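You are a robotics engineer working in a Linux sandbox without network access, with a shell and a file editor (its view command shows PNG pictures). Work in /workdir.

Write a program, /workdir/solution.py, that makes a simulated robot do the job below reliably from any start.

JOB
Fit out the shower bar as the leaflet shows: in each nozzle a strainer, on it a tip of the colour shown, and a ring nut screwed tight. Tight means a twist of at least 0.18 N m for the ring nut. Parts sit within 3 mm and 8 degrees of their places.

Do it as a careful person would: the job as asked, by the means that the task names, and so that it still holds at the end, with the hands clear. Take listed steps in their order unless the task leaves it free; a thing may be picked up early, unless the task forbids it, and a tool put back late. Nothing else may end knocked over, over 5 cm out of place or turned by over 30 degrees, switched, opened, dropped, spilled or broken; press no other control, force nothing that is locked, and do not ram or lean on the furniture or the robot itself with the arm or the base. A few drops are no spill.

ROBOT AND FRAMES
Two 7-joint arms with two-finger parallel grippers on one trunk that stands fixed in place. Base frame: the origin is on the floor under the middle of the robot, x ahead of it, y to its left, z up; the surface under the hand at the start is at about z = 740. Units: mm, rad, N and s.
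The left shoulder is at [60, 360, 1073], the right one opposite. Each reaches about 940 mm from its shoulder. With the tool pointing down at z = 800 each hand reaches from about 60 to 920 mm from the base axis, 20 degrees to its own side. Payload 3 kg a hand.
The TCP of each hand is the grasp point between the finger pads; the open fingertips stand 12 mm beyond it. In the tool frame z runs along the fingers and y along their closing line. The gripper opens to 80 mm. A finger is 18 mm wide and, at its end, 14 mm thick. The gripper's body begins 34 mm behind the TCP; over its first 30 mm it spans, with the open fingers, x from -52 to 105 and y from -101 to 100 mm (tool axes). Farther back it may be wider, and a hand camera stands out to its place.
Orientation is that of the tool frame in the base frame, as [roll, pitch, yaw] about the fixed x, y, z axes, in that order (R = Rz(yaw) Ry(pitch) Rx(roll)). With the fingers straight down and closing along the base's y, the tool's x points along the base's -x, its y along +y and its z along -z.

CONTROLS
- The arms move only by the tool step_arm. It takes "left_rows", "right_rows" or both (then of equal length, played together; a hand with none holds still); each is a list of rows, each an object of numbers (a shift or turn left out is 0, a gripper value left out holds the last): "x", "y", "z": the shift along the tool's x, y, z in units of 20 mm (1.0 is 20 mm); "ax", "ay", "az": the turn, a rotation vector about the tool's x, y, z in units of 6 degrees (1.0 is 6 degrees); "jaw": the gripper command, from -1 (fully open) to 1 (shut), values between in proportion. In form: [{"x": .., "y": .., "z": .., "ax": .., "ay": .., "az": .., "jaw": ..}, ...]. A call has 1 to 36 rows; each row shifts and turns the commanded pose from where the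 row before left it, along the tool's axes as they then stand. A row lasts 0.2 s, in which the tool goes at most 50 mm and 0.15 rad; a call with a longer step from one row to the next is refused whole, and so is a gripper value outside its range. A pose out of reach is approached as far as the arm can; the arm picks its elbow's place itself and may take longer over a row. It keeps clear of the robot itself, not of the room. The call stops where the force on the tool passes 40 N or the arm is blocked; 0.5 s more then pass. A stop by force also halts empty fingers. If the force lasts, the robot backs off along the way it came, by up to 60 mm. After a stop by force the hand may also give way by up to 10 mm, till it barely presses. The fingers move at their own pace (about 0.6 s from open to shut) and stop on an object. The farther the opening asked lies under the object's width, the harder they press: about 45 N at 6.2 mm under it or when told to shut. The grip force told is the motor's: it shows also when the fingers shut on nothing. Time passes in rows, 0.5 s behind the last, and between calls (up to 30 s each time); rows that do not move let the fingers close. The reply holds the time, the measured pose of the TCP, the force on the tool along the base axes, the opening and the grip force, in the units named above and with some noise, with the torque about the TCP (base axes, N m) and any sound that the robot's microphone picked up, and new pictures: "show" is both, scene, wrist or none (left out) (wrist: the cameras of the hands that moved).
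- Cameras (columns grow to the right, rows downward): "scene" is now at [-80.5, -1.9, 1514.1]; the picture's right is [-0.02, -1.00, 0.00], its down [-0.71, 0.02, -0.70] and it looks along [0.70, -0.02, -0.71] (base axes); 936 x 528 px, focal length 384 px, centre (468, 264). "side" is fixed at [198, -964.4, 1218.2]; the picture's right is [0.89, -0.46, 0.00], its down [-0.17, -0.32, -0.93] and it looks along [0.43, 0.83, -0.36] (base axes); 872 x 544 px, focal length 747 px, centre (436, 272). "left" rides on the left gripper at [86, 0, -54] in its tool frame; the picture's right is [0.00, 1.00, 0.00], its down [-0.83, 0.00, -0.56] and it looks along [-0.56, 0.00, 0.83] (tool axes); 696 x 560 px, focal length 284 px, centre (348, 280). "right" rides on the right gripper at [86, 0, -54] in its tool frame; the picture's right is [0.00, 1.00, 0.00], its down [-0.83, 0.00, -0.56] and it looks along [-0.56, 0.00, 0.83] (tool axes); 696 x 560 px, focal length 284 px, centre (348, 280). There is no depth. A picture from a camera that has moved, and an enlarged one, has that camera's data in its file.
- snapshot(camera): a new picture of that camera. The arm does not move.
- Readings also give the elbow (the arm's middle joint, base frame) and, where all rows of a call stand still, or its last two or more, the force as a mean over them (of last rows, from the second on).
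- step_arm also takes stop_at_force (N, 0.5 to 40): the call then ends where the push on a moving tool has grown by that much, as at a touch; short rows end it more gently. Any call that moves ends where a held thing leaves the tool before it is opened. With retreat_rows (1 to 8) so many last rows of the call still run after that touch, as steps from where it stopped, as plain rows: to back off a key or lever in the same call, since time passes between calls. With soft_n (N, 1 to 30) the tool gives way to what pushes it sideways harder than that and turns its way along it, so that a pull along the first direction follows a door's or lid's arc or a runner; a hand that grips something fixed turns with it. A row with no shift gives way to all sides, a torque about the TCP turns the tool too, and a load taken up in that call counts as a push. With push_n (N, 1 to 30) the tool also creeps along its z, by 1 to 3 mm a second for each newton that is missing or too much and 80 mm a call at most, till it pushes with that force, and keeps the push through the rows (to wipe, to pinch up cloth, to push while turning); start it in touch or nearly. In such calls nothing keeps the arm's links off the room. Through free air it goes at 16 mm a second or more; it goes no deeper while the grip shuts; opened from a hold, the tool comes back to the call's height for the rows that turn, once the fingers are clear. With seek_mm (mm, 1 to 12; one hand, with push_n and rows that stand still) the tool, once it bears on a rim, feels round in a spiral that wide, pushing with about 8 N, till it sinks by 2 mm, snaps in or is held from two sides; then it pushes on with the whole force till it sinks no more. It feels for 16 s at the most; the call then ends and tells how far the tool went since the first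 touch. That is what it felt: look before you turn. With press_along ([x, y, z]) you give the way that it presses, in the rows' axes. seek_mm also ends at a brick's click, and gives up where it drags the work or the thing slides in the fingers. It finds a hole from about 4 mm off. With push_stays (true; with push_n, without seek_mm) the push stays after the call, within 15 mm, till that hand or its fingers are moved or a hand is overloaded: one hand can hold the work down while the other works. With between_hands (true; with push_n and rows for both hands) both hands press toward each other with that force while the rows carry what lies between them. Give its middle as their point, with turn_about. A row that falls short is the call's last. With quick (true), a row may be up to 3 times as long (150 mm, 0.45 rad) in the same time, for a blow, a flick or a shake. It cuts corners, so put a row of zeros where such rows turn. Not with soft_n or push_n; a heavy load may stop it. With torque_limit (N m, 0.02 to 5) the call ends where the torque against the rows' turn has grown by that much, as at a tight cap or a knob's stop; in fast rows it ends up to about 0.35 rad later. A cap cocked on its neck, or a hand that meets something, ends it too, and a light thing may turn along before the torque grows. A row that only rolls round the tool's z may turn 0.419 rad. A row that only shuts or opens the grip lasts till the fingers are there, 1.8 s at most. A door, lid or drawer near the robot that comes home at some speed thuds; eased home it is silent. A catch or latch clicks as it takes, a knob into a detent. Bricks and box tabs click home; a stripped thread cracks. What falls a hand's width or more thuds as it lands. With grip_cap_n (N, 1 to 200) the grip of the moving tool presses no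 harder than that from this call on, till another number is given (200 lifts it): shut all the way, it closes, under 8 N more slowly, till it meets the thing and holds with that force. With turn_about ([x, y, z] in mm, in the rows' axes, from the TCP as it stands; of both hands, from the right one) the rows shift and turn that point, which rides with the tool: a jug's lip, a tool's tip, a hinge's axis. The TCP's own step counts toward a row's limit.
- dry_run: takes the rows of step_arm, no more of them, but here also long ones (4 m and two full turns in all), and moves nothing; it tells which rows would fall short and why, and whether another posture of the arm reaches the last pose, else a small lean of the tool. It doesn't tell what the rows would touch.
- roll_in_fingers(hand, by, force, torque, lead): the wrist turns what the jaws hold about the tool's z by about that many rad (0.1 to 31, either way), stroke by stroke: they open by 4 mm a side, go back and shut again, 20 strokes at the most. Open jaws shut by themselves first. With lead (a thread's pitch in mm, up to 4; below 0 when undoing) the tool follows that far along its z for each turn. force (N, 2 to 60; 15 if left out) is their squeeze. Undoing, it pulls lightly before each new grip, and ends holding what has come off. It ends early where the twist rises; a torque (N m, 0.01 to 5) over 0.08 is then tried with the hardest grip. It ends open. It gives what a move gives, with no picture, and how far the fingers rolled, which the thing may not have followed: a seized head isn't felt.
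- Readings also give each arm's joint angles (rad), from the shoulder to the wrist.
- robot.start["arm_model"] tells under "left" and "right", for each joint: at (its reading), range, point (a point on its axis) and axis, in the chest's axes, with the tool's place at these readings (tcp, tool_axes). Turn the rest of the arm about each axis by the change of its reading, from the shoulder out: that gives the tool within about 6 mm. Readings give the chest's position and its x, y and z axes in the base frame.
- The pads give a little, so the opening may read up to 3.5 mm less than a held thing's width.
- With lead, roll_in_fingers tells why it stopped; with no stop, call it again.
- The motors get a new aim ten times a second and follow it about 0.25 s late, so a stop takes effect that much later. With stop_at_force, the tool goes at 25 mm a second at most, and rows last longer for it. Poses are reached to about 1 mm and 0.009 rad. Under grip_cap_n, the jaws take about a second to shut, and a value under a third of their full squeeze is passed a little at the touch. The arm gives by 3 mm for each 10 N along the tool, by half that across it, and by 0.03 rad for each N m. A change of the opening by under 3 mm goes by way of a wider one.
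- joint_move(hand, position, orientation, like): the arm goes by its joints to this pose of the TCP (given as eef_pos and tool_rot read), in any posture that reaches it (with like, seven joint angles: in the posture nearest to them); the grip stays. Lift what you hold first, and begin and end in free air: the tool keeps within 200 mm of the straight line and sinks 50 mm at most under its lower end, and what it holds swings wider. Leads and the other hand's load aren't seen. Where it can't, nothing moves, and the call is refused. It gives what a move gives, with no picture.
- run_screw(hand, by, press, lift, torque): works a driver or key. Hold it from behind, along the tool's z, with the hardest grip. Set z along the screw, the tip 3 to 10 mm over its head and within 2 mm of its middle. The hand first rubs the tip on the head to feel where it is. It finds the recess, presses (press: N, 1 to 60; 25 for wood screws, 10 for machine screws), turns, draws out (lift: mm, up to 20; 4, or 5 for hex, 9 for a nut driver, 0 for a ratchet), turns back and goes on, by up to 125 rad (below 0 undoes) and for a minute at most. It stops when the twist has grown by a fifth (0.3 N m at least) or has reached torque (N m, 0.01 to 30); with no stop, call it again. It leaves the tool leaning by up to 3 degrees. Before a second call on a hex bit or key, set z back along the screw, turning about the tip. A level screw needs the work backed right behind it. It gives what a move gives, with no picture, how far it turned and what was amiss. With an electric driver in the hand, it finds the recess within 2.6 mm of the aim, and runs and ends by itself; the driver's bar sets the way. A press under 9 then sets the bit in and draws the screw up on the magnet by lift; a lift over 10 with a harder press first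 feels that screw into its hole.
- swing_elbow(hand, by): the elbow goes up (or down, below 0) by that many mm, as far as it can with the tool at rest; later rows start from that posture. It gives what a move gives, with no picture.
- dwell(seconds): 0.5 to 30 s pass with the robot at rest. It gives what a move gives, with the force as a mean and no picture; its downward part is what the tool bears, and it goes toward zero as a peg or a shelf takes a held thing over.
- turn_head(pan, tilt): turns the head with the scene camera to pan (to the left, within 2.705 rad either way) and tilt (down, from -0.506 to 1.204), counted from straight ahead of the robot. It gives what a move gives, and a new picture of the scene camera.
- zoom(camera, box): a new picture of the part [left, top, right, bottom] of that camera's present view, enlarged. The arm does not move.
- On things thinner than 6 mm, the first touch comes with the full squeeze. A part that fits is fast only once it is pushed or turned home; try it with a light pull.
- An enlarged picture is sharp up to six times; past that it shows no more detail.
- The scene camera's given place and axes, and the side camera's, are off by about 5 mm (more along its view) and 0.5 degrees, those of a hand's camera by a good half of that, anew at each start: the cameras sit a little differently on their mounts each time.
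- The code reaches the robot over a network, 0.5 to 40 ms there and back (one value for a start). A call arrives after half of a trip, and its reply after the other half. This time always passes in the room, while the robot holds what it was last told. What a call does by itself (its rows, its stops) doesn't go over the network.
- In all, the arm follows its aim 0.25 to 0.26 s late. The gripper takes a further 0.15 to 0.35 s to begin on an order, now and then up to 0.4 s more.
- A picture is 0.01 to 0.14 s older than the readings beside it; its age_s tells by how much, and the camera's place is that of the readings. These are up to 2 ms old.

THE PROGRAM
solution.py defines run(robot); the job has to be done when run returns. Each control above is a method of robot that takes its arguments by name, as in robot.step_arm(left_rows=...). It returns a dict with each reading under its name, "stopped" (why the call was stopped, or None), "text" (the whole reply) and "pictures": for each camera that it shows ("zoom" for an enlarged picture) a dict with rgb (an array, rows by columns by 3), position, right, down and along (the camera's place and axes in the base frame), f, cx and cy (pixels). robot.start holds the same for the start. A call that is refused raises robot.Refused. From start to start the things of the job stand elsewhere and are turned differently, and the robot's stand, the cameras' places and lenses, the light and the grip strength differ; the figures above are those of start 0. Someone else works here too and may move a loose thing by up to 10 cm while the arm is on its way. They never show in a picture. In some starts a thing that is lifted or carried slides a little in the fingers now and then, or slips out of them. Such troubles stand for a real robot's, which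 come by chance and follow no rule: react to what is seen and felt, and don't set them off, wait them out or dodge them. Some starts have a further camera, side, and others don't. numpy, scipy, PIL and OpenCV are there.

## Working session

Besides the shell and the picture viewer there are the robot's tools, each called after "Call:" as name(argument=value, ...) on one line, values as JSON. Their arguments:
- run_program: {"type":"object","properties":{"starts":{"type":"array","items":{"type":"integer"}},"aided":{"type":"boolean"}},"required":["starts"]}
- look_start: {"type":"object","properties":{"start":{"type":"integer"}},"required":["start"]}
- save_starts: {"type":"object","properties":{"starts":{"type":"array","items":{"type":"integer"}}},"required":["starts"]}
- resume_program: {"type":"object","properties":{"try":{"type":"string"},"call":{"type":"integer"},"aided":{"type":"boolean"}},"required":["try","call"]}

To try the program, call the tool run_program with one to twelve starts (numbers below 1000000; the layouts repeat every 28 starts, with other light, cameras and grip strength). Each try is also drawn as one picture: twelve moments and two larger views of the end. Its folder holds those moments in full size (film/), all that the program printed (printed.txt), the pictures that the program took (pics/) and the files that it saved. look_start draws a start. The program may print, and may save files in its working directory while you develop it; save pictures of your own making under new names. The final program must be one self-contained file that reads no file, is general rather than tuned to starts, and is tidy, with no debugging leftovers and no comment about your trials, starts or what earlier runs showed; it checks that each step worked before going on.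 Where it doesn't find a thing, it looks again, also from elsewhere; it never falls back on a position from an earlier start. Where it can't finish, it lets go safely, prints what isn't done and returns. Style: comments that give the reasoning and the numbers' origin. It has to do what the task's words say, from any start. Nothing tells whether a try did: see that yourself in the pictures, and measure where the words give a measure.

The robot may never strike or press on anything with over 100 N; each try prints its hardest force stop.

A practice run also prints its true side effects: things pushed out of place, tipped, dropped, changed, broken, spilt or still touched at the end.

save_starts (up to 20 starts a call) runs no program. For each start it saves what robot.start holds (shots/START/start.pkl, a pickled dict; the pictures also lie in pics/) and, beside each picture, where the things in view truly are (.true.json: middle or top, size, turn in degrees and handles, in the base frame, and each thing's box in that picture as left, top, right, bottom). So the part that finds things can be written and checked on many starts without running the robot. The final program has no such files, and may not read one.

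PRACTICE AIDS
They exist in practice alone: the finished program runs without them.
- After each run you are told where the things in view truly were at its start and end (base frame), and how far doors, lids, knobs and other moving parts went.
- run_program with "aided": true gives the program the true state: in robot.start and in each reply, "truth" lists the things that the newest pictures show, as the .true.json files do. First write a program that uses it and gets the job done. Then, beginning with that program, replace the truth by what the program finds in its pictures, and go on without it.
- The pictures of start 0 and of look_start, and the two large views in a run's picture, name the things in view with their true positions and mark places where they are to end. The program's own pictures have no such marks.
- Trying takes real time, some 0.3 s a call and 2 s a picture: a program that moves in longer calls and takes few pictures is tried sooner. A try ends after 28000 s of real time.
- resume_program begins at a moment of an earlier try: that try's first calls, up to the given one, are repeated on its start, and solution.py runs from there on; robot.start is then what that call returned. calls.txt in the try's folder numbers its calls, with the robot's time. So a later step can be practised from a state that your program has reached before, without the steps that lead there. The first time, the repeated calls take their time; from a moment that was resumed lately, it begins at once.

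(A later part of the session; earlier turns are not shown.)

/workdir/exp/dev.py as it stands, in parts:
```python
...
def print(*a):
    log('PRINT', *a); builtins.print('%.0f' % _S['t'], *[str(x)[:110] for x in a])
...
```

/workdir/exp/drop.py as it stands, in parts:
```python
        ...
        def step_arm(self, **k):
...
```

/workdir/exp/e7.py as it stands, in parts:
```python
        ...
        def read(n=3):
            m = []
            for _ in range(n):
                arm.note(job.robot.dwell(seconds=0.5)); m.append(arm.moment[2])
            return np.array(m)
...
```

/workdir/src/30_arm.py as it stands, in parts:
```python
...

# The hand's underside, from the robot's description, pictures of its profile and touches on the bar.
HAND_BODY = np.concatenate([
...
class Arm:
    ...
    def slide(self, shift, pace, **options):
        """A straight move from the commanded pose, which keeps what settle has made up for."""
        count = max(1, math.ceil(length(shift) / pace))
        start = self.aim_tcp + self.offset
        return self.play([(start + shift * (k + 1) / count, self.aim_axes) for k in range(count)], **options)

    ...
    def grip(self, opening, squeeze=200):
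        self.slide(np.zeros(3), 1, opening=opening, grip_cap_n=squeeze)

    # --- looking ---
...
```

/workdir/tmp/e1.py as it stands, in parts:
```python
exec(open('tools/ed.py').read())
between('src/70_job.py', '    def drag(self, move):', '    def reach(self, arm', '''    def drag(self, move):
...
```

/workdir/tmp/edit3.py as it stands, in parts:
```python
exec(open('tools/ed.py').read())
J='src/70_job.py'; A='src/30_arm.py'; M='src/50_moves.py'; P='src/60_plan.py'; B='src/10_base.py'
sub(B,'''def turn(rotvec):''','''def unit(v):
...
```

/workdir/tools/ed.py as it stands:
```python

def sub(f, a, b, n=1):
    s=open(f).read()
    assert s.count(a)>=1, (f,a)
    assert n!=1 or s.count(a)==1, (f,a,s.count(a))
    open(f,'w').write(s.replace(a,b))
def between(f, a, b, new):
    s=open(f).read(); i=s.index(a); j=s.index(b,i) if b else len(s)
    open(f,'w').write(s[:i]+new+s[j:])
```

```bash
cd /workdir && cat tools/nuts.py; for s in 23 210 219 220 212 215 200 203; do echo == $s; grep "TWISTS\|RIBS" runs/048_start$s/log.txt | grep TWISTS | cut -c1-260; done
```

```text
import sys,re
for d in sys.argv[1:]:
    out=[];cur=None
    for l in open(d+'/log.txt'):
        m=re.search(r'screw (\d)',l)
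        if m: cur=[m.group(1),None,[]]; out.append(cur)
        m=re.search(r'RIBS (\S+) true ?(\S*) err',l)
        if m and cur:
            a=float(m.group(2)) if m.group(2) else None
            if cur[1] is None: cur[1]=(a,float(m.group(1)))
            else: cur[2].append('%s/%.0f'%('?' if a is None or cur[1][0] is None else '%.0f'%((cur[1][0]-a+180)%360-180),(cur[1][1]-float(m.group(1)))%30))
    print(d,*['%s:%s'%(c[0],','.join(c[2])) for c in out])
== 23
 726.6   TWISTS g 26.1 ?:-0.01 ?:0.01 ?:0.22 ?:0.26 ?:0.20 ?:0.15 ?:0.12 ?:0.11 ?:0.10 ?:0.20 ?:0.55(15.50) ?:0.55(15.50) ?:0.50(15.25) ?:0.46(15.00) ?:0.40(15.00) ?:0.39(15.50) ?:0.34(15.00) ?:0.25 ?:0.20 ?:0.26 ?:0.20 ?:0.21 ?:0.10 ?:0.07 ?:0.16 ?:0.53(15.25
 779.1   TWISTS g 25.8 ?:0.21 ?:0.13 ?:0.12 ?:0.22 ?:0.32(0.00) ?:0.35(28.50) ?:0.53(27.50) ?:0.56(25.75) ?:0.50(24.75)
 894.9   TWISTS g 26.3 ?:0.19 ?:0.20 ?:0.24 ?:0.20 ?:0.34(2.75) ?:0.39(1.50) ?:0.48(29.75) ?:0.46(27.75)
1026.5   TWISTS g 26.2 ?:0.18 ?:0.20 ?:-0.03 ?:0.00 ?:0.02 ?:0.02 ?:0.04 ?:0.05 ?:0.10 ?:0.10 ?:0.11 ?:0.20 ?:0.16 ?:0.29 ?:0.35(20.50) ?:0.42(18.50) ?:0.49(16.50) ?:0.39(15.75) ?:0.44(14.00)
1167.7   TWISTS g 26.7 ?:0.12 ?:0.21 ?:0.08 ?:0.21 ?:0.29 ?:0.45(12.50) ?:0.38(11.25) ?:0.46(9.50) ?:0.29 ?:0.33(8.75) ?:0.44(7.75)
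1325.9   TWISTS g 25.5 ?:0.01 ?:0.13 ?:0.28 ?:0.41(25.75) ?:0.45(25.25) ?:0.46(25.50) ?:0.44(25.00) ?:0.40(24.75) ?:0.37(24.75) ?:0.32(24.25) ?:0.33(25.00) ?:0.23 ?:0.24 ?:0.21 ?:0.14 ?:0.16 ?:0.08 ?:0.22 ?:0.41(25.25) ?:0.55(25.00) ?:0.48(25.50) ?:0.41(25.00)
1380.8   TWISTS g 25.7 ?:0.14 ?:0.15 ?:0.20 ?:0.30 ?:0.29 ?:0.37(9.25) ?:0.50(7.75) ?:0.42(6.00) ?:0.41(4.25)
== 210
 797.5   TWISTS g 30.8 ?:0.19 ?:0.29 ?:0.27 ?:0.37(2.75) ?:0.37(0.75) ?:0.34(28.75) ?:0.57(27.50)
 939.9   TWISTS g 30.8 ?:0.19 ?:-0.01 ?:-0.03 ?:0.04 ?:0.06 ?:0.05 ?:0.08 ?:0.11 ?:0.07 ?:0.08 ?:0.15 ?:0.12 ?:0.16 ?:0.22 ?:0.41(20.00) ?:0.31(19.25) ?:0.24 ?:0.34(18.75) ?:0.24 ?:0.18 ?:0.18 ?:0.10 ?:-0.07 ?:0.38(17.25) ?:0.47(15.75)
1078.2   TWISTS g 31.3 ?:0.07 ?:0.17 ?:0.20 ?:0.15 ?:0.20 ?:0.08 ?:0.10 ?:0.15 ?:0.19 ?:0.30 ?:0.33(5.00) ?:0.43(3.50) ?:0.33(2.00) ?:0.54(0.25)
1218.1   TWISTS g 31.3 ?:0.19 ?:0.17 ?:0.27 ?:0.08 ?:0.04 ?:0.08 ?:0.09 ?:0.12 ?:0.08 ?:0.14 ?:0.14 ?:0.14 ?:0.32(19.00) ?:0.32(17.25) ?:0.33(15.50) ?:0.48(13.75)
1368.3   TWISTS g 31.1 ?:0.03 ?:0.02 ?:0.27 ?:0.25 ?:0.80(29.75)
1424.3   TWISTS g 30.7 ?:0.13 ?:0.18 ?:0.29 ?:0.28 ?:0.25 ?:0.37(13.25) ?:0.38(11.75) ?:0.63(10.00) ?:0.60(8.25)
== 219
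 848.1   TWISTS g 28.7 ?:0.05 ?:0.22 ?:0.24 ?:0.28 ?:0.24 ?:0.06 ?:0.04 ?:0.10 ?:0.12 ?:0.16 ?:0.24 ?:0.20 ?:0.29 ?:0.21 ?:0.52(9.75) ?:0.41(8.25) ?:0.56(6.25) ?:0.58(4.75)
 967.0   TWISTS g 29.1 ?:0.10 ?:0.12 ?:0.35(1.75) ?:0.45(0.25) ?:0.49(28.50) ?:0.48(26.50)
1103.2   TWISTS g 27.7 ?:0.14 ?:0.04 ?:0.11 ?:0.17 ?:0.09 ?:0.11 ?:0.15 ?:0.14 ?:0.08 ?:-0.09 ?:0.23 ?:0.29 ?:0.31(13.50) ?:0.36(11.75) ?:0.61(9.75) ?:0.52(9.00) ?:0.50(8.25)
1313.6   TWISTS g 29.2 ?:0.23 ?:0.00 ?:0.05 ?:0.04 ?:0.07 ?:0.09 ?:0.08 ?:0.10 ?:0.17 ?:0.17 ?:0.27 ?:0.31(16.00) ?:0.27 ?:0.25 ?:0.27 ?:0.23 ?:0.29 ?:0.21 ?:0.18 ?:0.11 ?:0.27 ?:0.26 ?:0.33(11.25) ?:0.41(9.75) ?:0.45(8.75) ?:0.73(7.00)
1485.9   TWISTS g 28.7 ?:0.16 ?:0.21 ?:0.25 ?:0.59(24.75) ?:0.59(24.75) ?:0.58(25.25) ?:0.49(24.00) ?:0.51(23.50) ?:0.44(23.50) ?:0.38(23.75) ?:0.39(24.00) ?:0.29 ?:0.26 ?:0.23 ?:0.19 ?:0.12 ?:0.09 ?:0.21 ?:0.59(25.00) ?:0.64(24.75) ?:0.60(25.00) ?:0.48(24.50)
1539.9   TWISTS g 29.4 ?:0.14 ?:0.18 ?:0.23 ?:0.30 ?:0.34(9.25) ?:0.46(7.00) ?:0.35(5.25) ?:0.58(3.50)
== 220
 614.8   TWISTS g 37.1 ?:0.13 ?:0.17 ?:0.21 ?:0.28 ?:0.41(8.00) ?:0.38(5.75) ?:0.48(5.00) ?:0.56(3.00) ?:0.54(1.50)
 741.4   TWISTS g 37.1 ?:0.11 ?:0.13 ?:0.13 ?:0.13 ?:0.25 ?:0.28 ?:0.42(16.75) ?:0.56(14.50) ?:0.53(13.75) ?:0.66(12.00) ?:0.54(10.75)
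 874.4   TWISTS g 37.1 ?:0.10 ?:0.18 ?:0.13 ?:0.07 ?:0.27 ?:0.33(16.00) ?:0.37(14.25) ?:0.40(13.50) ?:0.39(12.75) ?:0.34(12.50) ?:0.33(12.00) ?:0.26 ?:0.18 ?:0.24 ?:0.12 ?:0.05 ?:0.27 ?:0.43(10.25)
1005.1   TWISTS g 37.1 ?:0.18 ?:0.22 ?:0.22 ?:0.23 ?:0.25 ?:0.27 ?:0.12 ?:0.03 ?:0.09 ?:0.19 ?:0.16 ?:0.20 ?:0.35(29.75) ?:0.29 ?:0.45(26.00) ?:0.52(23.00)
1159.5   TWISTS g 37.1 ?:0.03 ?:0.02 ?:0.03 ?:0.03 ?:0.03 ?:0.07 ?:0.13 ?:0.10 ?:0.11 ?:0.17 ?:0.19 ?:0.19 ?:0.28 ?:0.51(12.50) ?:0.43(11.25) ?:0.51(9.75) ?:0.58(8.50) ?:0.73(6.50)
== 212
 634.0   TWISTS g 21.8 ?:0.15 ?:0.03 ?:0.01 ?:0.03 ?:0.05 ?:0.03 ?:0.06 ?:0.07 ?:0.05 ?:0.10 ?:0.24 ?:0.10 ?:0.20 ?:0.24 ?:0.31(16.50) ?:0.38(15.00) ?:0.39(12.75) ?:0.49(11.25)
 773.5   TWISTS g 22.4 ?:0.12 ?:0.23 ?:0.05 ?:0.32(24.25) ?:0.38(22.25) ?:0.46(20.75) ?:0.52(19.50) ?:0.45(17.00)
 907.9   TWISTS g 22.2 ?:0.11 ?:0.08 ?:0.12 ?:0.10 ?:0.03 ?:0.12 ?:0.14 ?:0.15 ?:0.32(19.00) ?:0.33(17.25) ?:0.35(15.75) ?:0.50(14.00)
1058.0   TWISTS g 21.7 ?:0.36(16.00) ?:0.42(14.50) ?:0.33(12.50) ?:0.36(10.75)
1218.6   TWISTS g 20.7 ?:0.24 ?:0.33(5.75) ?:0.24 ?:0.14 ?:0.15 ?:0.11 ?:0.35(4.50) ?:0.32(2.75) ?:0.33(1.75) ?:0.45(0.50)
== 215
 709.2   TWISTS g 22.1 ?:0.03 ?:0.03 ?:0.03 ?:0.07 ?:0.04 ?:0.04 ?:-0.04 ?:0.07 ?:0.18 ?:0.17 ?:0.25 ?:0.33(2.50) ?:0.29 ?:0.24 ?:0.18 ?:0.20 ?:-0.01 ?:0.07 ?:0.14 ?:0.04 ?:0.05 ?:0.24 ?:0.27 ?:0.40(29.00) ?:0.35(28.75) ?:0.36(28.25) ?:0.25 ?:0.30 ?:0.28 ?:0.2
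 763.2   TWISTS g 23.1 ?:0.09 ?:0.15 ?:0.15 ?:0.27 ?:0.19 ?:0.26 ?:0.43(28.25) ?:0.52(26.75) ?:0.59(25.75) ?:0.37(23.50)
 911.0   TWISTS g 22.5 ?:0.07 ?:0.17 ?:0.15 ?:0.00 ?:-0.02 ?:0.01 ?:0.03 ?:0.08 ?:0.09 ?:0.07 ?:0.05 ?:0.12 ?:0.09 ?:0.11 ?:0.06 ?:0.05 ?:0.13 ?:0.19 ?:0.22 ?:0.31(4.25) ?:0.24 ?:0.24 ?:0.35(29.50) ?:0.40(28.75) ?:0.39(28.25) ?:0.39(27.75) ?:0.26 ?:0.32(26.75)
 982.6   TWISTS g 22.7 ?:0.22 ?:0.20 ?:0.09 ?:0.25 ?:0.12 ?:0.08 ?:0.16 ?:0.07 ?:0.01 ?:0.20 ?:0.41(26.00) ?:0.55(25.75) ?:0.45(24.75) ?:0.45(25.00) ?:0.33(24.75) ?:0.29 ?:0.31(24.00) ?:0.28 ?:0.21 ?:0.27 ?:0.14 ?:0.19 ?:0.17 ?:0.12 ?:-0.08 ?:0.19 ?:0.36(23.25
1122.1   TWISTS g 23.3 ?:0.12 ?:0.17 ?:0.30 ?:0.26 ?:0.28 ?:0.30 ?:0.49(14.50) ?:0.30 ?:0.33(12.75) ?:0.41(12.00) ?:0.30 ?:0.35(11.00) ?:0.31(10.00) ?:0.21 ?:0.28 ?:0.13 ?:0.26 ?:0.15 ?:0.15 ?:0.11 ?:-0.02 ?:0.05 ?:0.20 ?:0.52(10.00) ?:0.35(9.50)
1294.0   TWISTS g 23.0 ?:0.20 ?:0.24 ?:0.21 ?:0.22 ?:0.25 ?:0.03 ?:0.09 ?:0.09 ?:0.15 ?:0.15 ?:0.20 ?:0.23 ?:0.20 ?:0.19 ?:0.26 ?:0.21 ?:0.20 ?:0.19 ?:0.17 ?:0.08 ?:0.00 ?:0.17 ?:0.27 ?:0.21 ?:0.41(13.75) ?:0.54(12.75) ?:0.54(11.50) ?:0.40(10.75) ?:0.38(10.00)
1377.5   TWISTS g 23.0 ?:0.29 ?:0.11 ?:0.18 ?:0.22 ?:0.12 ?:0.07 ?:0.09 ?:0.16 ?:0.31(10.50) ?:0.40(10.00) ?:0.38(9.75) ?:0.23 ?:0.36(9.25) ?:0.27 ?:0.29 ?:0.28 ?:0.22 ?:0.18 ?:0.22 ?:0.13 ?:0.10 ?:0.14 ?:0.08 ?:0.08 ?:0.30 ?:0.43(7.25) ?:0.41(7.25) ?:0.37(7.0
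1440.1   TWISTS g 23.0 ?:0.19 ?:0.22 ?:0.15 ?:0.22 ?:0.33(16.25) ?:0.38(15.00) ?:0.33(14.50) ?:0.40(13.75) ?:0.42(13.00) ?:0.35(12.75) ?:0.30 ?:0.28 ?:0.22 ?:0.30 ?:0.24 ?:0.11 ?:0.20 ?:0.15 ?:0.12 ?:0.10 ?:0.03 ?:0.26 ?:0.42(10.25)
1563.9   TWISTS g 22.8 ?:0.15 ?:0.16 ?:0.20 ?:0.33(13.25) ?:0.23 ?:0.31(9.75) ?:0.40(8.75) ?:0.47(7.25) ?:0.58(6.00)
== 200
 610.3   TWISTS g 30.9 ?:0.09 ?:0.10 ?:0.16 ?:0.22 ?:0.22 ?:0.33(14.25) ?:0.44(12.25) ?:0.35(11.00) ?:0.40(9.00)
 756.2   TWISTS g 30.8 ?:0.08 ?:0.20 ?:0.27 ?:0.29 ?:0.20 ?:0.40(20.00) ?:0.37(18.00) ?:0.46(16.50) ?:0.54(15.00)
 915.1   TWISTS g 31.2 ?:0.19 ?:0.22 ?:0.43(26.00) ?:0.66(26.25) ?:0.55(26.25) ?:0.54(26.00) ?:0.52(25.75) ?:0.44(26.25) ?:0.35(26.00) ?:0.36(25.75) ?:0.36(26.25) ?:0.25 ?:0.21 ?:0.20 ?:0.14 ?:0.08 ?:0.03 ?:0.47(26.00) ?:0.67(26.75) ?:0.57(26.00) ?:0.49(26.25)
 972.0   TWISTS g 31.1 ?:0.15 ?:0.11 ?:0.26 ?:0.24 ?:0.33(11.75) ?:0.20 ?:0.46(8.75) ?:0.54(7.50) ?:0.44(5.75) ?:0.71(4.25)
1131.7   TWISTS g 31.3 ?:0.25 ?:0.24 ?:0.24 ?:0.26 ?:0.24 ?:0.57(18.75) ?:0.47(19.25) ?:0.52(19.00) ?:0.41(19.50) ?:0.45(19.75) ?:0.36(18.75) ?:0.32(18.00) ?:0.28 ?:0.26 ?:0.20 ?:0.18 ?:0.14 ?:0.02 ?:0.02 ?:0.44(19.00) ?:0.57(19.50) ?:0.56(19.00) ?:0.50(19.00)
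1184.3   TWISTS g 31.0 ?:0.08 ?:0.11 ?:0.13 ?:0.13 ?:0.17 ?:0.28 ?:0.29 ?:0.35(4.75) ?:0.45(3.00) ?:0.39(1.25) ?:0.63(29.75)
1294.8   TWISTS g 31.3 ?:0.76(29.25)
1355.6   TWISTS g 31.0 ?:0.15 ?:0.19 ?:0.15 ?:0.24 ?:0.16 ?:0.18 ?:-0.01 ?:0.10 ?:0.18 ?:0.15 ?:0.13 ?:0.25 ?:0.31(16.50) ?:0.29 ?:0.48(12.75) ?:0.35(11.00) ?:0.56(9.00)
== 203
 645.1   TWISTS g 23.8 ?:0.04 ?:0.04 ?:0.11 ?:0.15 ?:0.13 ?:0.10 ?:0.08 ?:0.20 ?:0.15 ?:0.30 ?:0.11 ?:0.31(7.25) ?:0.41(6.25) ?:0.34(5.00) ?:0.47(3.00)
 774.4   TWISTS g 24.0 ?:0.00 ?:0.00 ?:0.28 ?:0.24 ?:0.28 ?:0.09 ?:0.08 ?:0.10 ?:0.13 ?:0.13 ?:0.25 ?:0.26 ?:0.40(20.50) ?:0.47(19.00) ?:0.43(17.00) ?:0.62(15.50)
 937.9   TWISTS g 24.5 ?:0.20 ?:0.24 ?:0.26 ?:0.36(6.25) ?:0.33(6.25) ?:0.21 ?:0.33(6.25) ?:0.30 ?:0.24 ?:0.22 ?:0.19 ?:0.12 ?:0.07 ?:0.05 ?:0.18 ?:0.53(6.25) ?:0.48(6.75) ?:0.41(6.75) ?:0.39(6.50) ?:0.36(6.50) ?:0.33(6.00) ?:0.27 ?:0.32(6.50) ?:0.22 ?:0.23 ?:
1024.2   TWISTS g 23.9 ?:0.00 ?:0.02 ?:0.16 ?:0.06 ?:0.02 ?:0.23 ?:0.24 ?:0.19 ?:0.41(6.75) ?:0.45(6.50) ?:0.47(6.25) ?:0.38(6.50) ?:0.33(6.50) ?:0.34(6.25) ?:0.27 ?:0.28 ?:0.21 ?:0.19 ?:0.22 ?:0.14 ?:0.09 ?:0.04 ?:0.09 ?:0.39(6.50) ?:0.44(6.50) ?:0.46(6.25) ?
1080.2   TWISTS g 24.1 ?:0.12 ?:0.17 ?:0.14 ?:0.29 ?:0.27 ?:0.12 ?:0.21 ?:0.17 ?:0.06 ?:0.08 ?:0.06 ?:-0.03 ?:0.33(22.75) ?:0.33(21.00) ?:0.44(20.25) ?:0.54(18.25) ?:0.47(17.50)
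1218.8   TWISTS g 23.9 ?:0.20 ?:0.15 ?:0.29 ?:0.19 ?:0.28 ?:0.42(3.25) ?:0.39(2.50) ?:0.32(1.75) ?:0.37(1.50) ?:0.38(1.25) ?:0.27 ?:0.26 ?:0.35(29.50) ?:0.20 ?:0.19 ?:0.13 ?:0.16 ?:0.09 ?:0.09 ?:0.05 ?:0.01 ?:0.23 ?:0.43(29.00)
1358.8   TWISTS g 23.9 ?:0.19 ?:0.19 ?:0.15 ?:0.26 ?:0.16 ?:0.07 ?:0.12 ?:0.06 ?:0.10 ?:0.06 ?:0.10 ?:0.29 ?:0.21 ?:0.28 ?:0.28 ?:0.48(15.50) ?:0.34(14.00) ?:0.49(13.25) ?:0.48(12.75) ?:0.41(12.25) ?:0.36(11.00)
```

```bash
cd /workdir && grep -H "passed its limit" runs/*/log.txt | cut -c1-250 | sed 's/runs\///' | tail -30; echo; grep -c "grip_cap_n': 200" runs/048_*/log.txt; ls runs/048_start220; grep -n "1161\|1159" runs/048_start220/calls.txt
```

```text
010_start1/log.txt:  75.5  play 16 {} [ 784.3 -208.5  819.9] y-0 l-1 err [-40.5 -19.5  19.9] w 80.0 F [-0.8  0.7  1.4] M [-0.07  0.04  0.  ] stopped in row 15 (right hand): the force on the tool passed its limit at 40 N (the r
010_start1/log.txt:  75.5  trouble 55 -70 0 0 stopped in row 15 (right hand): the force on the tool passed its limit at 40 N (the readings are from after the stop); the commanded pose is now the measured one
010_start1/log.txt:  76.3  play 3 {} [ 789.1 -207.1  819.5] y-0 l-1 err [-15.7 -18.1  19.5] w 80.1 F [-1.3 -0.2  0.2] M [ 0.01 -0.01 -0.02] stopped in row 2 (right hand): the force on the tool passed its limit at 40 N (the re
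010_start1/log.txt:  76.3  trouble 35 -70 0 0 stopped in row 2 (right hand): the force on the tool passed its limit at 40 N (the readings are from after the stop); the commanded pose is now the measured one
017_start30/log.txt: 215.3   play 7 {} [769.9  71.5 818.9] y-90 l0 err [151.1 -22.  -65.5] w 25.2 F [ 5.6 -1.9  0.1] M [ 0.06  0.24 -0.01] stopped in row 2 (left hand): the force on the tool passed its limit at 48 N (the rea
017_start30/log.txt: 215.3  PRINT stopped in row 2 (left hand): the force on the tool passed its limit at 48 N (the readings are from after the stop); the commanded pose is now the measured one
017_start30/log.txt: 218.4    play 7 {} [770.   71.6 819.3] y-90 l0 err [151.4 -21.8 -65.1] w 25.2 F [ 4.4 -1.9  0.2] M [ 0.03 -0.25  0.04] stopped in row 2 (left hand): the force on the tool passed its limit at 44 N (the rea
017_start30/log.txt: 218.4   PRINT stopped in row 2 (left hand): the force on the tool passed its limit at 44 N (the readings are from after the stop); the commanded pose is now the measured one
017_start30/log.txt: 221.3    play 7 {} [769.2  72.1 823.8] y-90 l0 err [150.3 -21.5 -60.6] w 20.9 F [2.4 1.1 1.6] M [ 0.04 -0.06 -0.02] stopped in row 2 (left hand): the force on the tool passed its limit at 43 N (the rea
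017_start30/log.txt: 221.3   PRINT stopped in row 2 (left hand): the force on the tool passed its limit at 43 N (the readings are from after the stop); the commanded pose is now the measured one
040_start2/log.txt: 125.7  play 5 {'stop_at_force': 12} [516.7 119.1 771.9] y-28 l0 err [-5.3  5.8  1.8] w 12.7 g 0.1 F [ 0.  -0.2 -1.1] M [-0.01  0.01  0.01] stopped in row 4 (left hand): the force on the tool passed its limit at 40 N (the rea
041_start14/log.txt: 305.1   play 1 {} [798.5  59.9 766.2] y-180 l2 err [-1.6  2.  -1.8] w 29.4 g 0.1 F [ 98.  -35.6 -39.3] M [ 0.53  3.23 -0.65] stopped in row 1 (left hand): the force on the tool passed its limit at 111 N (the re
041_start14/log.txt: 305.6   play 1 {} [795.6  64.3 772.9] y-180 l2 err [-2.9  4.4  5.2] w 29.4 g 0.0 F [0.9 1.4 2.4] M [-0.09  0.11 -0.04] stopped in row 1 (left hand): the force on the tool passed its limit at 110 N (the re
048_start220/log.txt:1161.1   play 1 {'grip_cap_n': 200} [770.3 171.3 821.6] y-116 l-0 err [0.3 0.1 0.5] w 39.5 g 0.1 F [ 0.7  0.2 -0.6] M [-0.01 -0.02  0.  ] stopped in row 1 (left hand): the force on the tool passed its limit at 40 N (the rea

runs/048_start200/log.txt:0
runs/048_start203/log.txt:0
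runs/048_start210/log.txt:0
runs/048_start212/log.txt:0
runs/048_start215/log.txt:0
runs/048_start219/log.txt:0
runs/048_start220/log.txt:1
runs/048_start23/log.txt:0
calls.txt
f001.jpg
f002.jpg
f003.jpg
f004.jpg
f005.jpg
f006.jpg
f007.jpg
f008.jpg
f009.jpg
f010.jpg
f011.jpg
f012.jpg
f013.jpg
f014.jpg
f015.jpg
f016.jpg
f017.jpg
f018.jpg
f019.jpg
f020.jpg
f021.jpg
f022.jpg
f023.jpg
f024.jpg
f025.jpg
f026.jpg
f027.jpg
f028.jpg
f029.jpg
f030.jpg
f031.jpg
f032.jpg
f033.jpg
f034.jpg
f035.jpg
f036.jpg
f037.jpg
f038.jpg
f039.jpg
f040.jpg
f041.jpg
f042.jpg
f043.jpg
f044.jpg
f045.jpg
f046.jpg
f047.jpg
f048.jpg
f049.jpg
f050.jpg
f051.jpg
f052.jpg
f053.jpg
f054.jpg
f055.jpg
f056.jpg
f057.jpg
f058.jpg
f059.jpg
f060.jpg
f061.jpg
f062.jpg
f063.jpg
f064.jpg
f065.jpg
f066.jpg
f067.jpg
f068.jpg
f069.jpg
f070.jpg
f071.jpg
f072.jpg
f073.jpg
f074.jpg
f075.jpg
f076.jpg
f077.jpg
f078.jpg
f079.jpg
f080.jpg
f081.jpg
f082.jpg
f083.jpg
f084.jpg
f085.jpg
f086.jpg
f087.jpg
f088.jpg
f089.jpg
f090.jpg
f091.jpg
f092.jpg
f093.jpg
f094.jpg
f095.jpg
f096.jpg
f097.jpg
f098.jpg
f099.jpg
f100.jpg
f101.jpg
f102.jpg
f103.jpg
f104.jpg
f105.jpg
f106.jpg
f107.jpg
f108.jpg
f109.jpg
f110.jpg
f111.jpg
f112.jpg
f113.jpg
f114.jpg
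f115.jpg
f116.jpg
f117.jpg
f118.jpg
f119.jpg
f120.jpg
f121.jpg
f122.jpg
f123.jpg
f124.jpg
f125.jpg
f126.jpg
f127.jpg
f128.jpg
f129.jpg
f130.jpg
f131.jpg
f132.jpg
f133.jpg
f134.jpg
f135.jpg
f136.jpg
f137.jpg
f138.jpg
f139.jpg
f140.jpg
f141.jpg
f142.jpg
f143.jpg
f144.jpg
f145.jpg
f146.jpg
f147.jpg
f148.jpg
f149.jpg
f150.jpg
f151.jpg
f152.jpg
f153.jpg
f154.jpg
f155.jpg
f156.jpg
f157.jpg
f158.jpg
f159.jpg
f160.jpg
f161.jpg
f162.jpg
f163.jpg
f164.jpg
f165.jpg
f166.jpg
f167.jpg
f168.jpg
f169.jpg
f170.jpg
f171.jpg
f172.jpg
f173.jpg
f174.jpg
f175.jpg
f176.jpg
f177.jpg
f178.jpg
f179.jpg
f180.jpg
f181.jpg
f182.jpg
f183.jpg
f184.jpg
f185.jpg
f186.jpg
f187.jpg
f188.jpg
f189.jpg
f190.jpg
f191.jpg
f192.jpg
f193.jpg
f194.jpg
f195.jpg
f196.jpg
f197.jpg
f198.jpg
f199.jpg
f200.jpg
f201.jpg
f202.jpg
f203.jpg
film
film.png
fits.pkl
log.txt
pics
printed.txt
solution.py
761:761 1159.5 s step_arm
762:762 1159.5 s zoom
763:763 1161.1 s step_arm
```

```bash
cd /workdir && grep -n " 614.8 \| 616\.[0-9] " runs/048_start220/calls.txt; sed -n '/ 614.8 /,+3p' runs/048_start220/calls.txt | head -5; cat > solution.py <<'EOF'
import numpy as np
def run(robot):
    def go(rows, **k):
        return robot.step_arm(left_rows=rows, **k)
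    r = robot.start
    print('start', r['left_eef_pos'], r['left_gripper_width'], r['left_moment'])
    out = {}
    for n in range(24):
        lift = n % 2 == 0
        limit = (5, 10, 20)[n // 2 % 3]
        m, t0 = r['left_moment'][2], r['t']
        k = dict(grip_cap_n=200) if lift else {}
        r = go([dict(jaw=1 - 47 / 40)], stop_at_force=limit, **k)
        out.setdefault(('lift' if lift else 'keep', limit), []).append('%s(M%.2f w%.0f %.1fs)' % ('STOP' if r['stopped'] else 'ok', m, r['left_gripper_width'], r['t'] - t0))
        r = go([dict(jaw=1 - 47 / 40)], grip_cap_n=200)
        r = go([dict(az=-2.0)] + [dict()])
        r = go([dict(jaw=1)], grip_cap_n=35)
        for i in range(10):
            r = go([dict(az=1 / 9)] * 3)
            if r['left_moment'][2] > 0.5: break
    for key in sorted(out): print(key, *out[key])
    go([dict(jaw=1 - 47 / 40)])
EOF
```

```text
429:429 614.8 s step_arm
430:430 614.8 s zoom
431:431 616.2 s step_arm
429 614.8 s step_arm
430 614.8 s zoom
431 616.2 s step_arm
432 617.5 s step_arm
```

Call:
resume_program(try="048_start220", call=430)

```text
start 220: the program ran to its end; ended at 899 s after 246 calls; force stops 0; side effects: none; picture: runs/049_start220/film.png
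truly, at the start (base frame, mm): nozzle strainer middle [733.0, 134.0, 758.0], turned 125.0 degrees; nozzle tip middle [522.0, 37.0, 751.0], turned 5.0 degrees; nozzle strainer middle [567.0, 57.0, 758.0], turned 118.0 degrees; nozzle tip middle [602.0, 376.0, 751.0], turned 102.0 degrees; nozzle strainer middle [563.0, 131.0, 758.0], turned 48.0 degrees; nozzle tip middle [607.0, 211.0, 751.0], turned -106.0 degrees; nozzle strainer middle [632.0, 83.0, 758.0], turned 55.0 degrees; nozzle tip middle [905.0, -187.0, 751.0], turned 56.0 degrees; nozzle strainer middle [738.0, 287.0, 758.0], turned 62.0 degrees; nozzle tip middle [836.0, -37.0, 751.0], turned 164.0 degrees; ring nut middle [829.0, 59.0, 753.0], turned 49.0 degrees; ring nut middle [718.0, 8.0, 753.0], turned -148.0 degrees; ring nut middle [652.0, -216.0, 753.0], turned 30.0 degrees; ring nut middle [719.0, -243.0, 753.0], turned -167.0 degrees; ring nut middle [606.0, -83.0, 753.0], turned -173.0 degrees; strainer holder middle [660.0, 265.0, 747.0], turned -90.0 degrees
truly, at the end (base frame, mm): nozzle strainer middle [770.0, 101.0, 804.0], turned 110.0 degrees; nozzle tip middle [770.0, -111.0, 828.0], turned -25.0 degrees; nozzle strainer middle [770.0, -110.0, 804.0], turned 88.0 degrees; nozzle tip middle [771.0, 101.0, 828.0], turned 87.0 degrees; nozzle strainer middle [770.0, 30.0, 804.0], turned 44.0 degrees; nozzle tip middle [770.0, 30.0, 828.0], turned -132.0 degrees; nozzle strainer middle [770.0, -40.0, 804.0], turned 39.0 degrees; nozzle tip middle [770.0, -40.0, 828.0], turned -20.0 degrees; nozzle strainer middle [770.0, 170.0, 804.0], turned 63.0 degrees; nozzle tip middle [770.0, 169.0, 828.0], turned 179.0 degrees; ring nut middle [429.0, -61.0, 753.0], turned 49.0 degrees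; ring nut middle [718.0, 8.0, 753.0], turned -148.0 degrees; ring nut middle [652.0, -216.0, 753.0], turned 30.0 degrees; ring nut middle [719.0, -243.0, 753.0], turned -167.0 degrees; ring nut middle [770.0, 30.0, 812.0], turned 170.0 degrees; leaflet middle [980.0, 76.0, 873.0], turned -94.0 degrees
start [770.5, 30.8, 820.6] 34.8 [-0.14, -0.35, 0.53]
('keep', 5) ok(M0.54 w47 2.1s) ok(M0.55 w47 1.1s) ok(M0.58 w47 2.2s) ok(M0.75 w47 1.4s)
('keep', 10) ok(M0.64 w47 1.1s) ok(M0.55 w47 1.2s) ok(M0.68 w47 1.5s) ok(M0.56 w47 1.4s)
('keep', 20) ok(M0.58 w47 0.9s) ok(M0.66 w47 1.2s) ok(M0.55 w47 1.1s) ok(M0.66 w47 1.5s)
('lift', 5) ok(M0.53 w47 1.2s) ok(M0.67 w47 1.6s) STOP(M0.57 w47 0.6s) ok(M0.60 w47 1.5s)
('lift', 10) ok(M0.54 w47 1.5s) ok(M0.54 w47 1.2s) ok(M0.59 w47 1.1s) ok(M0.66 w47 1.4s)
('lift', 20) ok(M0.59 w47 1.4s) ok(M0.62 w47 1.2s) ok(M0.57 w47 1.2s) ok(M0.58 w47 1.2s)
```

```bash
cd /workdir && cat > tmp/e2.py <<'EOF'
exec(open('tools/ed.py').read())
sub('src/30_arm.py', '''        self.slide(np.zeros(3), 1, opening=opening, grip_cap_n=squeeze)
''', '''        """A stop by force halts the fingers too. If they were to open, they are told so once more."""
        for _ in range(2):
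            if not self.slide(np.zeros(3), 1, opening=opening, grip_cap_n=squeeze) or self.opening > opening - 2:
                break
''')
sub('src/30_arm.py', "# The hand's underside, from the robot's description, pictures of its profile and touches on the bar.",
    "# The hand's underside, from the robot's description and the hand's measured profile.")
EOF
python3 tmp/e2.py; sed -n 60,115p src/15_parts.py; cat src/20_vision.py
```

```text
    lumps=[[(10.9, 23), (10.9, 31)], [(4.4, 31), (4.2, 36)]])
TIP = Shape(
    section=[(5, 0), (11, 0), (11, 4), (8, 4), (8, 18), (6.4, 22), (2.5, 22), (2.5, 6), (5, 6)],
    rings=[(5, 0), (11, 0), (11, 4), (6.4, 22), (2.5, 22)],
    flanks=[((8, 4), (8, 18))],
    lumps=[[(11, 0), (11, 4)], [(8, 4), (8, 18), (6.4, 22)]])
NUT = Shape(
    section=[(13.3, 0), (16.5, 0), (17.6, 1.5), (17.6, 24), (16.5, 25.6), (8.6, 25.6), (8.6, 22), (13.3, 22)],
    rings=[(13.3, 0), (16.5, 0), (16.5, 25.6), (8.6, 25.6)],
    flanks=[((18.2, 1.5), (18.2, 24))],
    lumps=[[(16.5, 0), (18.2, 1.5), (18.2, 24), (16.5, 25.6)]])
SHAPE = {'green': STRAINER, 'red': TIP, 'yellow': TIP, 'blue': TIP, 'black': NUT}


@dataclass(eq=False)
class Part:
    colour: str
    foot: np.ndarray
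    axis: np.ndarray                     # from the foot to the top
    doubt: float = 0.5                   # how far off the place may be, mm

    @property
    def shape(self):
        return SHAPE.get(self.colour, NOZZLE)

    @property
    def middle(self):
        return self.foot + self.axis * self.shape.height / 2

    @property
    def core(self):
        """Middle of what carries the colour: a strainer has it on its collar only."""
        return self.foot + self.axis * 28 if self.shape is STRAINER else self.middle

    @property
    def tilt(self):
        return math.acos(np.clip(self.axis[2], -1, 1))

    @property
    def lowest(self):
        return self.hoops(self.shape.section)[:, 2].min()

    def hoops(self, pairs, n=24):
        """Points round the part at these (radius, height) pairs."""
        a = np.linspace(0, 2 * math.pi, n, endpoint=False)
        local = [np.stack([r * np.cos(a), r * np.sin(a), np.full(n, z)], 1) for r, z in pairs]
        return self.foot + np.concatenate(local) @ frame_along(self.axis).T

    def moved(self, shift=0.0, rotation=np.eye(3), pivot=0.0):
        return Part(self.colour, pivot + shift + rotation @ (self.foot - pivot), rotation @ self.axis)

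    def copy(self):
        return self.moved()

    def take_pose(self, other):
        self.foot, self.axis, self.doubt = other.foot, other.axis, other.doubt


# ---------------------------------------------------------------------------------------------
# Pictures
# ---------------------------------------------------------------------------------------------

SEEN = 0.3                               # edge support: right poses give 0.4 and more, wrong ones under 0.2


class Camera:
    """A pinhole camera. Pixel (0, 0) spans 0..1, so its middle is at 0.5."""

    def __init__(self, origin, axes, f, centre):
        self.origin, self.axes, self.f, self.centre = origin, axes, f, centre

    def remounted(self, mount):
        """The camera shifted (mm) and turned (rad) in its own axes."""
        return Camera(self.origin + self.axes @ mount[:3], self.axes @ turn(mount[3:]), self.f, self.centre)

    def depth(self, points):
        return (points - self.origin) @ self.axes[:, 2]

    def scale(self, point):
        """Pixels to the mm at that point."""
        return self.f / max(self.depth(point), 1.0)

    def project(self, points):
        d = (points - self.origin) @ self.axes
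        return self.centre + self.f * d[..., :2] / np.maximum(d[..., 2:], 1.0)

    def ray(self, pixel):
        d = self.axes @ np.append((pixel - self.centre) / self.f, 1.0)
        return d / length(d)

    def on_level(self, pixel, z):
        d = self.ray(pixel)
        return self.origin + d * (z - self.origin[2]) / min(d[2], -1e-3)


def sample(image, pixels):
    at = [pixels[..., 1] - 0.5, pixels[..., 0] - 0.5]
    return np.stack([map_coordinates(layer, at, order=1) for layer in cv2.split(image)], -1)


def pixels_of(mask):
    return np.argwhere(mask)[:, ::-1] + 0.5


def tint_of(rgb):
    log = np.log(cv2.GaussianBlur(rgb.astype(np.float32), (0, 0), 0.8) + 8)
    return np.dstack([log[..., 0] - log[..., 1], log[..., 2] - log[..., 1], log[..., 1]])


class View:
    """A picture with its camera.

    Colours are judged as log(R/G), log(B/G) and log G less the same for the bench's wood, which
    takes out colour cast and exposure. `hidden` marks where the hand is in the way.
    """

    def __init__(self, rgb, camera, wood):
        self.rgb, self.camera = rgb, camera
        self.size = np.array(rgb.shape[1::-1])
        self.tint = tint_of(rgb) - wood
        self.hidden = self.cover([])
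        self.hand_tcp = self.hand_axes = None
        self._edges = None

    def shows(self, points, margin=2):
        pixels = self.camera.project(points)
        return ((pixels >= margin) & (pixels < self.size - margin)).all(-1) & (self.camera.depth(points) > 5)

    def cover(self, lumps):
        """The pixels covered by convex lumps, each given by points on it."""
        mask = np.zeros(self.rgb.shape[:2], np.uint8)
        for points in lumps:
            pixels = self.camera.project(points[self.camera.depth(points) > 3]) - 0.5
            if len(pixels) > 2:
                hull = cv2.convexHull(np.round(np.clip(pixels, -2e4, 2e4) * 8).astype(np.int32))
                cv2.fillConvexPoly(mask, hull, 1, shift=3)
        return mask > 0

    def outline(self, part):
        return self.cover([part.hoops(lump) for lump in part.shape.lumps])

    def mask(self, colour):
        """The limits lie about halfway between the wood and each colour."""
        red, blue, light = cv2.split(self.tint)
        if colour == 'green':
            return (red < -0.4) & (blue < 0.25)
        if colour == 'red':
            return red > 0.45
        if colour == 'blue':
            return (red < -0.3) & (blue > 0.55)
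        if colour == 'yellow':
            return (blue < -0.4) & (abs(red) < 0.35)
        if colour == 'black':
            return (light - 2 * blue < -1.15) & (light < -0.35) & (abs(red + 0.1) < 0.3) & (blue < 0.55)
        return (blue > 0.16) & (light > -0.2) & (abs(red + 0.15) < 0.25)     # pale paper or plastic

    def patches(self, colour, blind):
        """The connected patches of a colour, each made convex: a nut's top often looks grey."""
        mask = (self.mask(colour) & ~blind).astype(np.uint8)
        if colour == 'black':            # thin dark seams and rims are not nuts
            mask = cv2.morphologyEx(mask, cv2.MORPH_OPEN, np.ones((3, 3), np.uint8))
        for contour in cv2.findContours(mask, cv2.RETR_EXTERNAL, cv2.CHAIN_APPROX_SIMPLE)[0]:
            if cv2.contourArea(contour) > 20:
                yield cv2.fillConvexPoly(np.zeros_like(mask), cv2.convexHull(contour), 1) > 0

    def edges(self, scale):
        """Gradient products xx, xy, yy: sharp, and levelled off and widened for a coarse search."""
        if self._edges is None:
            sigma = max(0.8, 0.12 * scale)
            image = cv2.GaussianBlur(self.rgb.astype(np.float32), (0, 0), sigma)
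            light = cv2.GaussianBlur(image, (0, 0), 4 * sigma) + 10
            # Scaled so that a step by a given share of the light reads as about that share.
            gy, gx = (g * 2.5 * sigma / light for g in np.gradient(image, axis=(0, 1)))
            sharp = np.dstack([(gx * gx).sum(-1), (gx * gy).sum(-1), (gy * gy).sum(-1)])
            self._edges = sharp, cv2.GaussianBlur(levelled(sharp), (0, 0), 0.25 * scale)
        return self._edges


def levelled(products):
    """Keeps the glints on the pipe from outvoting the faint edges of a dark part."""
    return products / (products[..., :1] + products[..., 2:] + 0.12 ** 2)


def tangents_and_normals(pixels, next_pixels):
    along = next_pixels - pixels
    along /= np.linalg.norm(along, axis=1, keepdims=True) + 1e-9
    return along, along[:, ::-1] * [1, -1]


def across(products, normals):
    """Squared gradient along the normals."""
    x, y = normals[..., 0], normals[..., 1]
    return products[..., 0] * x * x + 2 * products[..., 1] * x * y + products[..., 2] * y * y


@dataclass
class Marks:
    """Where the edges of a part were found in one view."""
    points: np.ndarray                   # on the part as it was supposed to lie
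    normals: np.ndarray
    pixels: np.ndarray
    weights: np.ndarray
    scale: float
    support: float                       # near 0 on bare wood, 0.4 to 0.9 on the part

    def misfit(self, camera, points):
        """Distances across the edges. A stray edge counts less from 0.15 mm on, and as errors
        along one edge hang together, the whole view weighs like 16 points good to 0.15 mm."""
        mm = ((camera.project(points) - self.pixels) * self.normals).sum(1) / self.scale
        share = self.weights / (self.weights.sum() + 1e-6)
        return np.sign(mm) * np.sqrt(np.log1p((mm / 0.15) ** 2) * 16 * share)


def find_marks(view, part, span, roam=0.0, above=-1.0):
    """Slide the part's edges over the picture by up to `roam` mm to where they agree best with
    it, then look for the strongest edge within `span` mm across each."""
    frame = frame_along(part.axis)
    points, tangents = part.shape.edges((view.camera.origin - part.foot) @ frame, above)
    points, tangents = part.foot + points @ frame.T, tangents @ frame.T
    scale = view.camera.scale(part.middle)
    pixels = view.camera.project(points)
    along, normals = tangents_and_normals(pixels, view.camera.project(points + 0.1 * tangents))
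    sharp, wide = view.edges(scale)

    ticks = np.arange(-roam, roam + 0.01, 0.4) * scale
    shifts = np.stack(np.meshgrid(ticks, ticks), -1).reshape(-1, 1, 2)
    cells = np.clip(pixels + shifts, 0, view.size - 1).astype(int)
    products = wide[cells[..., 1], cells[..., 0]]
    votes = (across(products, normals) - across(products, along)).sum(1) / max(len(points), 1)
    pixels = pixels + shifts[votes.argmax()]

    steps = np.linspace(-span, span, 25)
    trail = pixels[:, None] + normals[:, None] * (steps * scale)[:, None]
    strength = np.sqrt(np.maximum(across(sample(sharp, trail), normals[:, None]), 0))
    peak, rows = strength.argmax(1), np.arange(len(points))
    weights = np.minimum(strength[rows, peak], 0.3) * (peak > 0) * (peak < len(steps) - 1)
    return Marks(points, normals, trail[rows, peak], weights, scale, float(votes.max()))


def fit_part(views, guess, slack, roam, frame=np.eye(3), pivot=None, above=-1.0):
    """The pose that puts the part's edges on those in the views, and how well they support it.

    slack holds how far the guess may be off: three shifts (mm) and three turns (rad, about the
    pivot) in the axes of the frame. Edges lower on the part than `above` are taken as hidden.
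    """
    pivot = guess.middle if pivot is None else pivot
    slack = np.asarray(slack, float)

    def motion(q):
        return frame @ (q * slack)[:3], turn(frame @ (q * slack)[3:])

    def misfit(q):
        shift, rotation = motion(q)
        return np.concatenate([q] + [m.misfit(view.camera, pivot + shift + arms @ rotation.T)
                                     for view, m, arms in seen])

    q = np.zeros(6)
    for span, reach in ((0.9, roam), (0.7, 0.0), (0.45, 0.0)):
        shift, rotation = motion(q)
        marks = [find_marks(view, guess.moved(shift, rotation, pivot), span, reach, above) for view in views]
        seen = [(view, m, (m.points - pivot - shift) @ rotation) for view, m in zip(views, marks)]
        q = least_squares(misfit, q, max_nfev=25).x
    part = guess.moved(*motion(q), pivot)
    return part, float(np.mean([find_marks(view, part, 0.3, 0.0, above).support for view in views]))


def rib_angle(view, nut):
    """How an upright nut is turned, to about a degree, as far as its twelve like ribs tell that.
    Their wavy outline is tried at each angle, along the near side of the foot and round the top."""
    products = levelled(view.edges(view.camera.scale(nut.middle))[0])
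    x, y, _ = view.camera.origin - nut.foot
    around = math.atan2(y, x) + np.append(np.arange(-70, 70, 2), np.arange(-140, 140, 2)) * DEG
    heights = np.repeat([0.7, 23.6], [70, 140])

    def outline(at, angle):
        r = 17.7 + 0.63 * np.cos(12 * (at - angle))
        return view.camera.project(nut.foot + np.stack([r * np.cos(at), r * np.sin(at), heights], 1))

    def support(angle):
        pixels = outline(around, angle)
        along, normals = tangents_and_normals(pixels, outline(around + 0.002, angle))
        found = sample(products, pixels)
        return (across(found, normals) - across(found, along)).sum()

    return max(np.arange(0, 30, 0.25) * DEG, key=support)


COMPASS = np.array([heading(a)[:2] for a in np.arange(24) * 15 * DEG])


def extent(pixels):
    """How far a convex outline reaches in each of 24 directions."""
    return (pixels @ COMPASS.T).max(0)


def outline_misfit(view, patch_extent, part):
    """By how many mm the part, posed so, would stand out from its patch, in each direction."""
    pixels = view.camera.project(part.hoops(sum(part.shape.lumps, [])))
    return (extent(pixels) - patch_extent) / view.camera.scale(part.core)


def any_pose(views, patches, colour):
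    """The pose of a part that may lie any way, from its patches in two views.

    The outline gives a few likely poses, each as good as its twin turned end for end. The edges
    sharpen them and tell the twins apart, and so does the bench, which no part can sink into.
    """
    # The point nearest to both rays through the patches' middles.
    aside = [np.eye(3) - np.outer(ray, ray)
             for ray in (view.camera.ray(pixels_of(patch).mean(0)) for view, patch in zip(views, patches))]
    core = np.linalg.solve(sum(aside), sum(a @ view.camera.origin for a, view in zip(aside, views)))
    extents = [extent(pixels_of(patch)) for patch in patches]

    def posed(q, axis):
        part = Part(colour, core + q[:3], turn(frame_along(axis)[:, :2] @ q[3:] / 15) @ axis)
        return part.moved(part.foot - part.core)

    def misfit(q, axis):
        return np.concatenate([outline_misfit(view, e, posed(q, axis)) for view, e in zip(views, extents)])

    likely = []
    for axis in [UP, -UP] + [heading(a) for a in np.arange(8) * 45 * DEG]:
        fit = least_squares(misfit, np.zeros(5), args=(axis,), loss='cauchy', f_scale=0.6, max_nfev=25)
        part = posed(fit.x, axis)
        for twin in (part, Part(colour, 2 * part.core - part.foot, -part.axis)):
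            if all(twin.axis @ other.axis < math.cos(6 * DEG) for other in likely):
                likely.append(twin)
    fits = [fit_part(views, part, (2, 2, 2, 0.1, 0.1, 0.1), 2.4) for part in likely]
    return max(((part, support * (part.lowest > BENCH_Z - 4)) for part, support in fits), key=lambda fit: fit[1])
```

```bash
cd /workdir && cat src/*.py > solution.py && cp solution.py tmp/final_v1.py && python3 -c "import ast;ast.parse(open('solution.py').read());import solution" && awk 'length>120' solution.py | wc -l && wc -l solution.py && grep -n "open(\|truth\|import " solution.py; rm -rf __pycache__
```

```text
0
2119 solution.py
15:import math
16:from contextlib import suppress
17:from dataclasses import dataclass
18:from functools import cache, partial
19:from itertools import product
21:import cv2
22:import numpy as np
23:from scipy.ndimage import map_coordinates
24:from scipy.optimize import least_squares, minimize
25:from scipy.spatial.transform import Rotation
1536:    def into_the_open(self, part):
1775:            if move := self.planner.into_the_open(part):
1790:            if move := self.planner.into_the_open(part):
```

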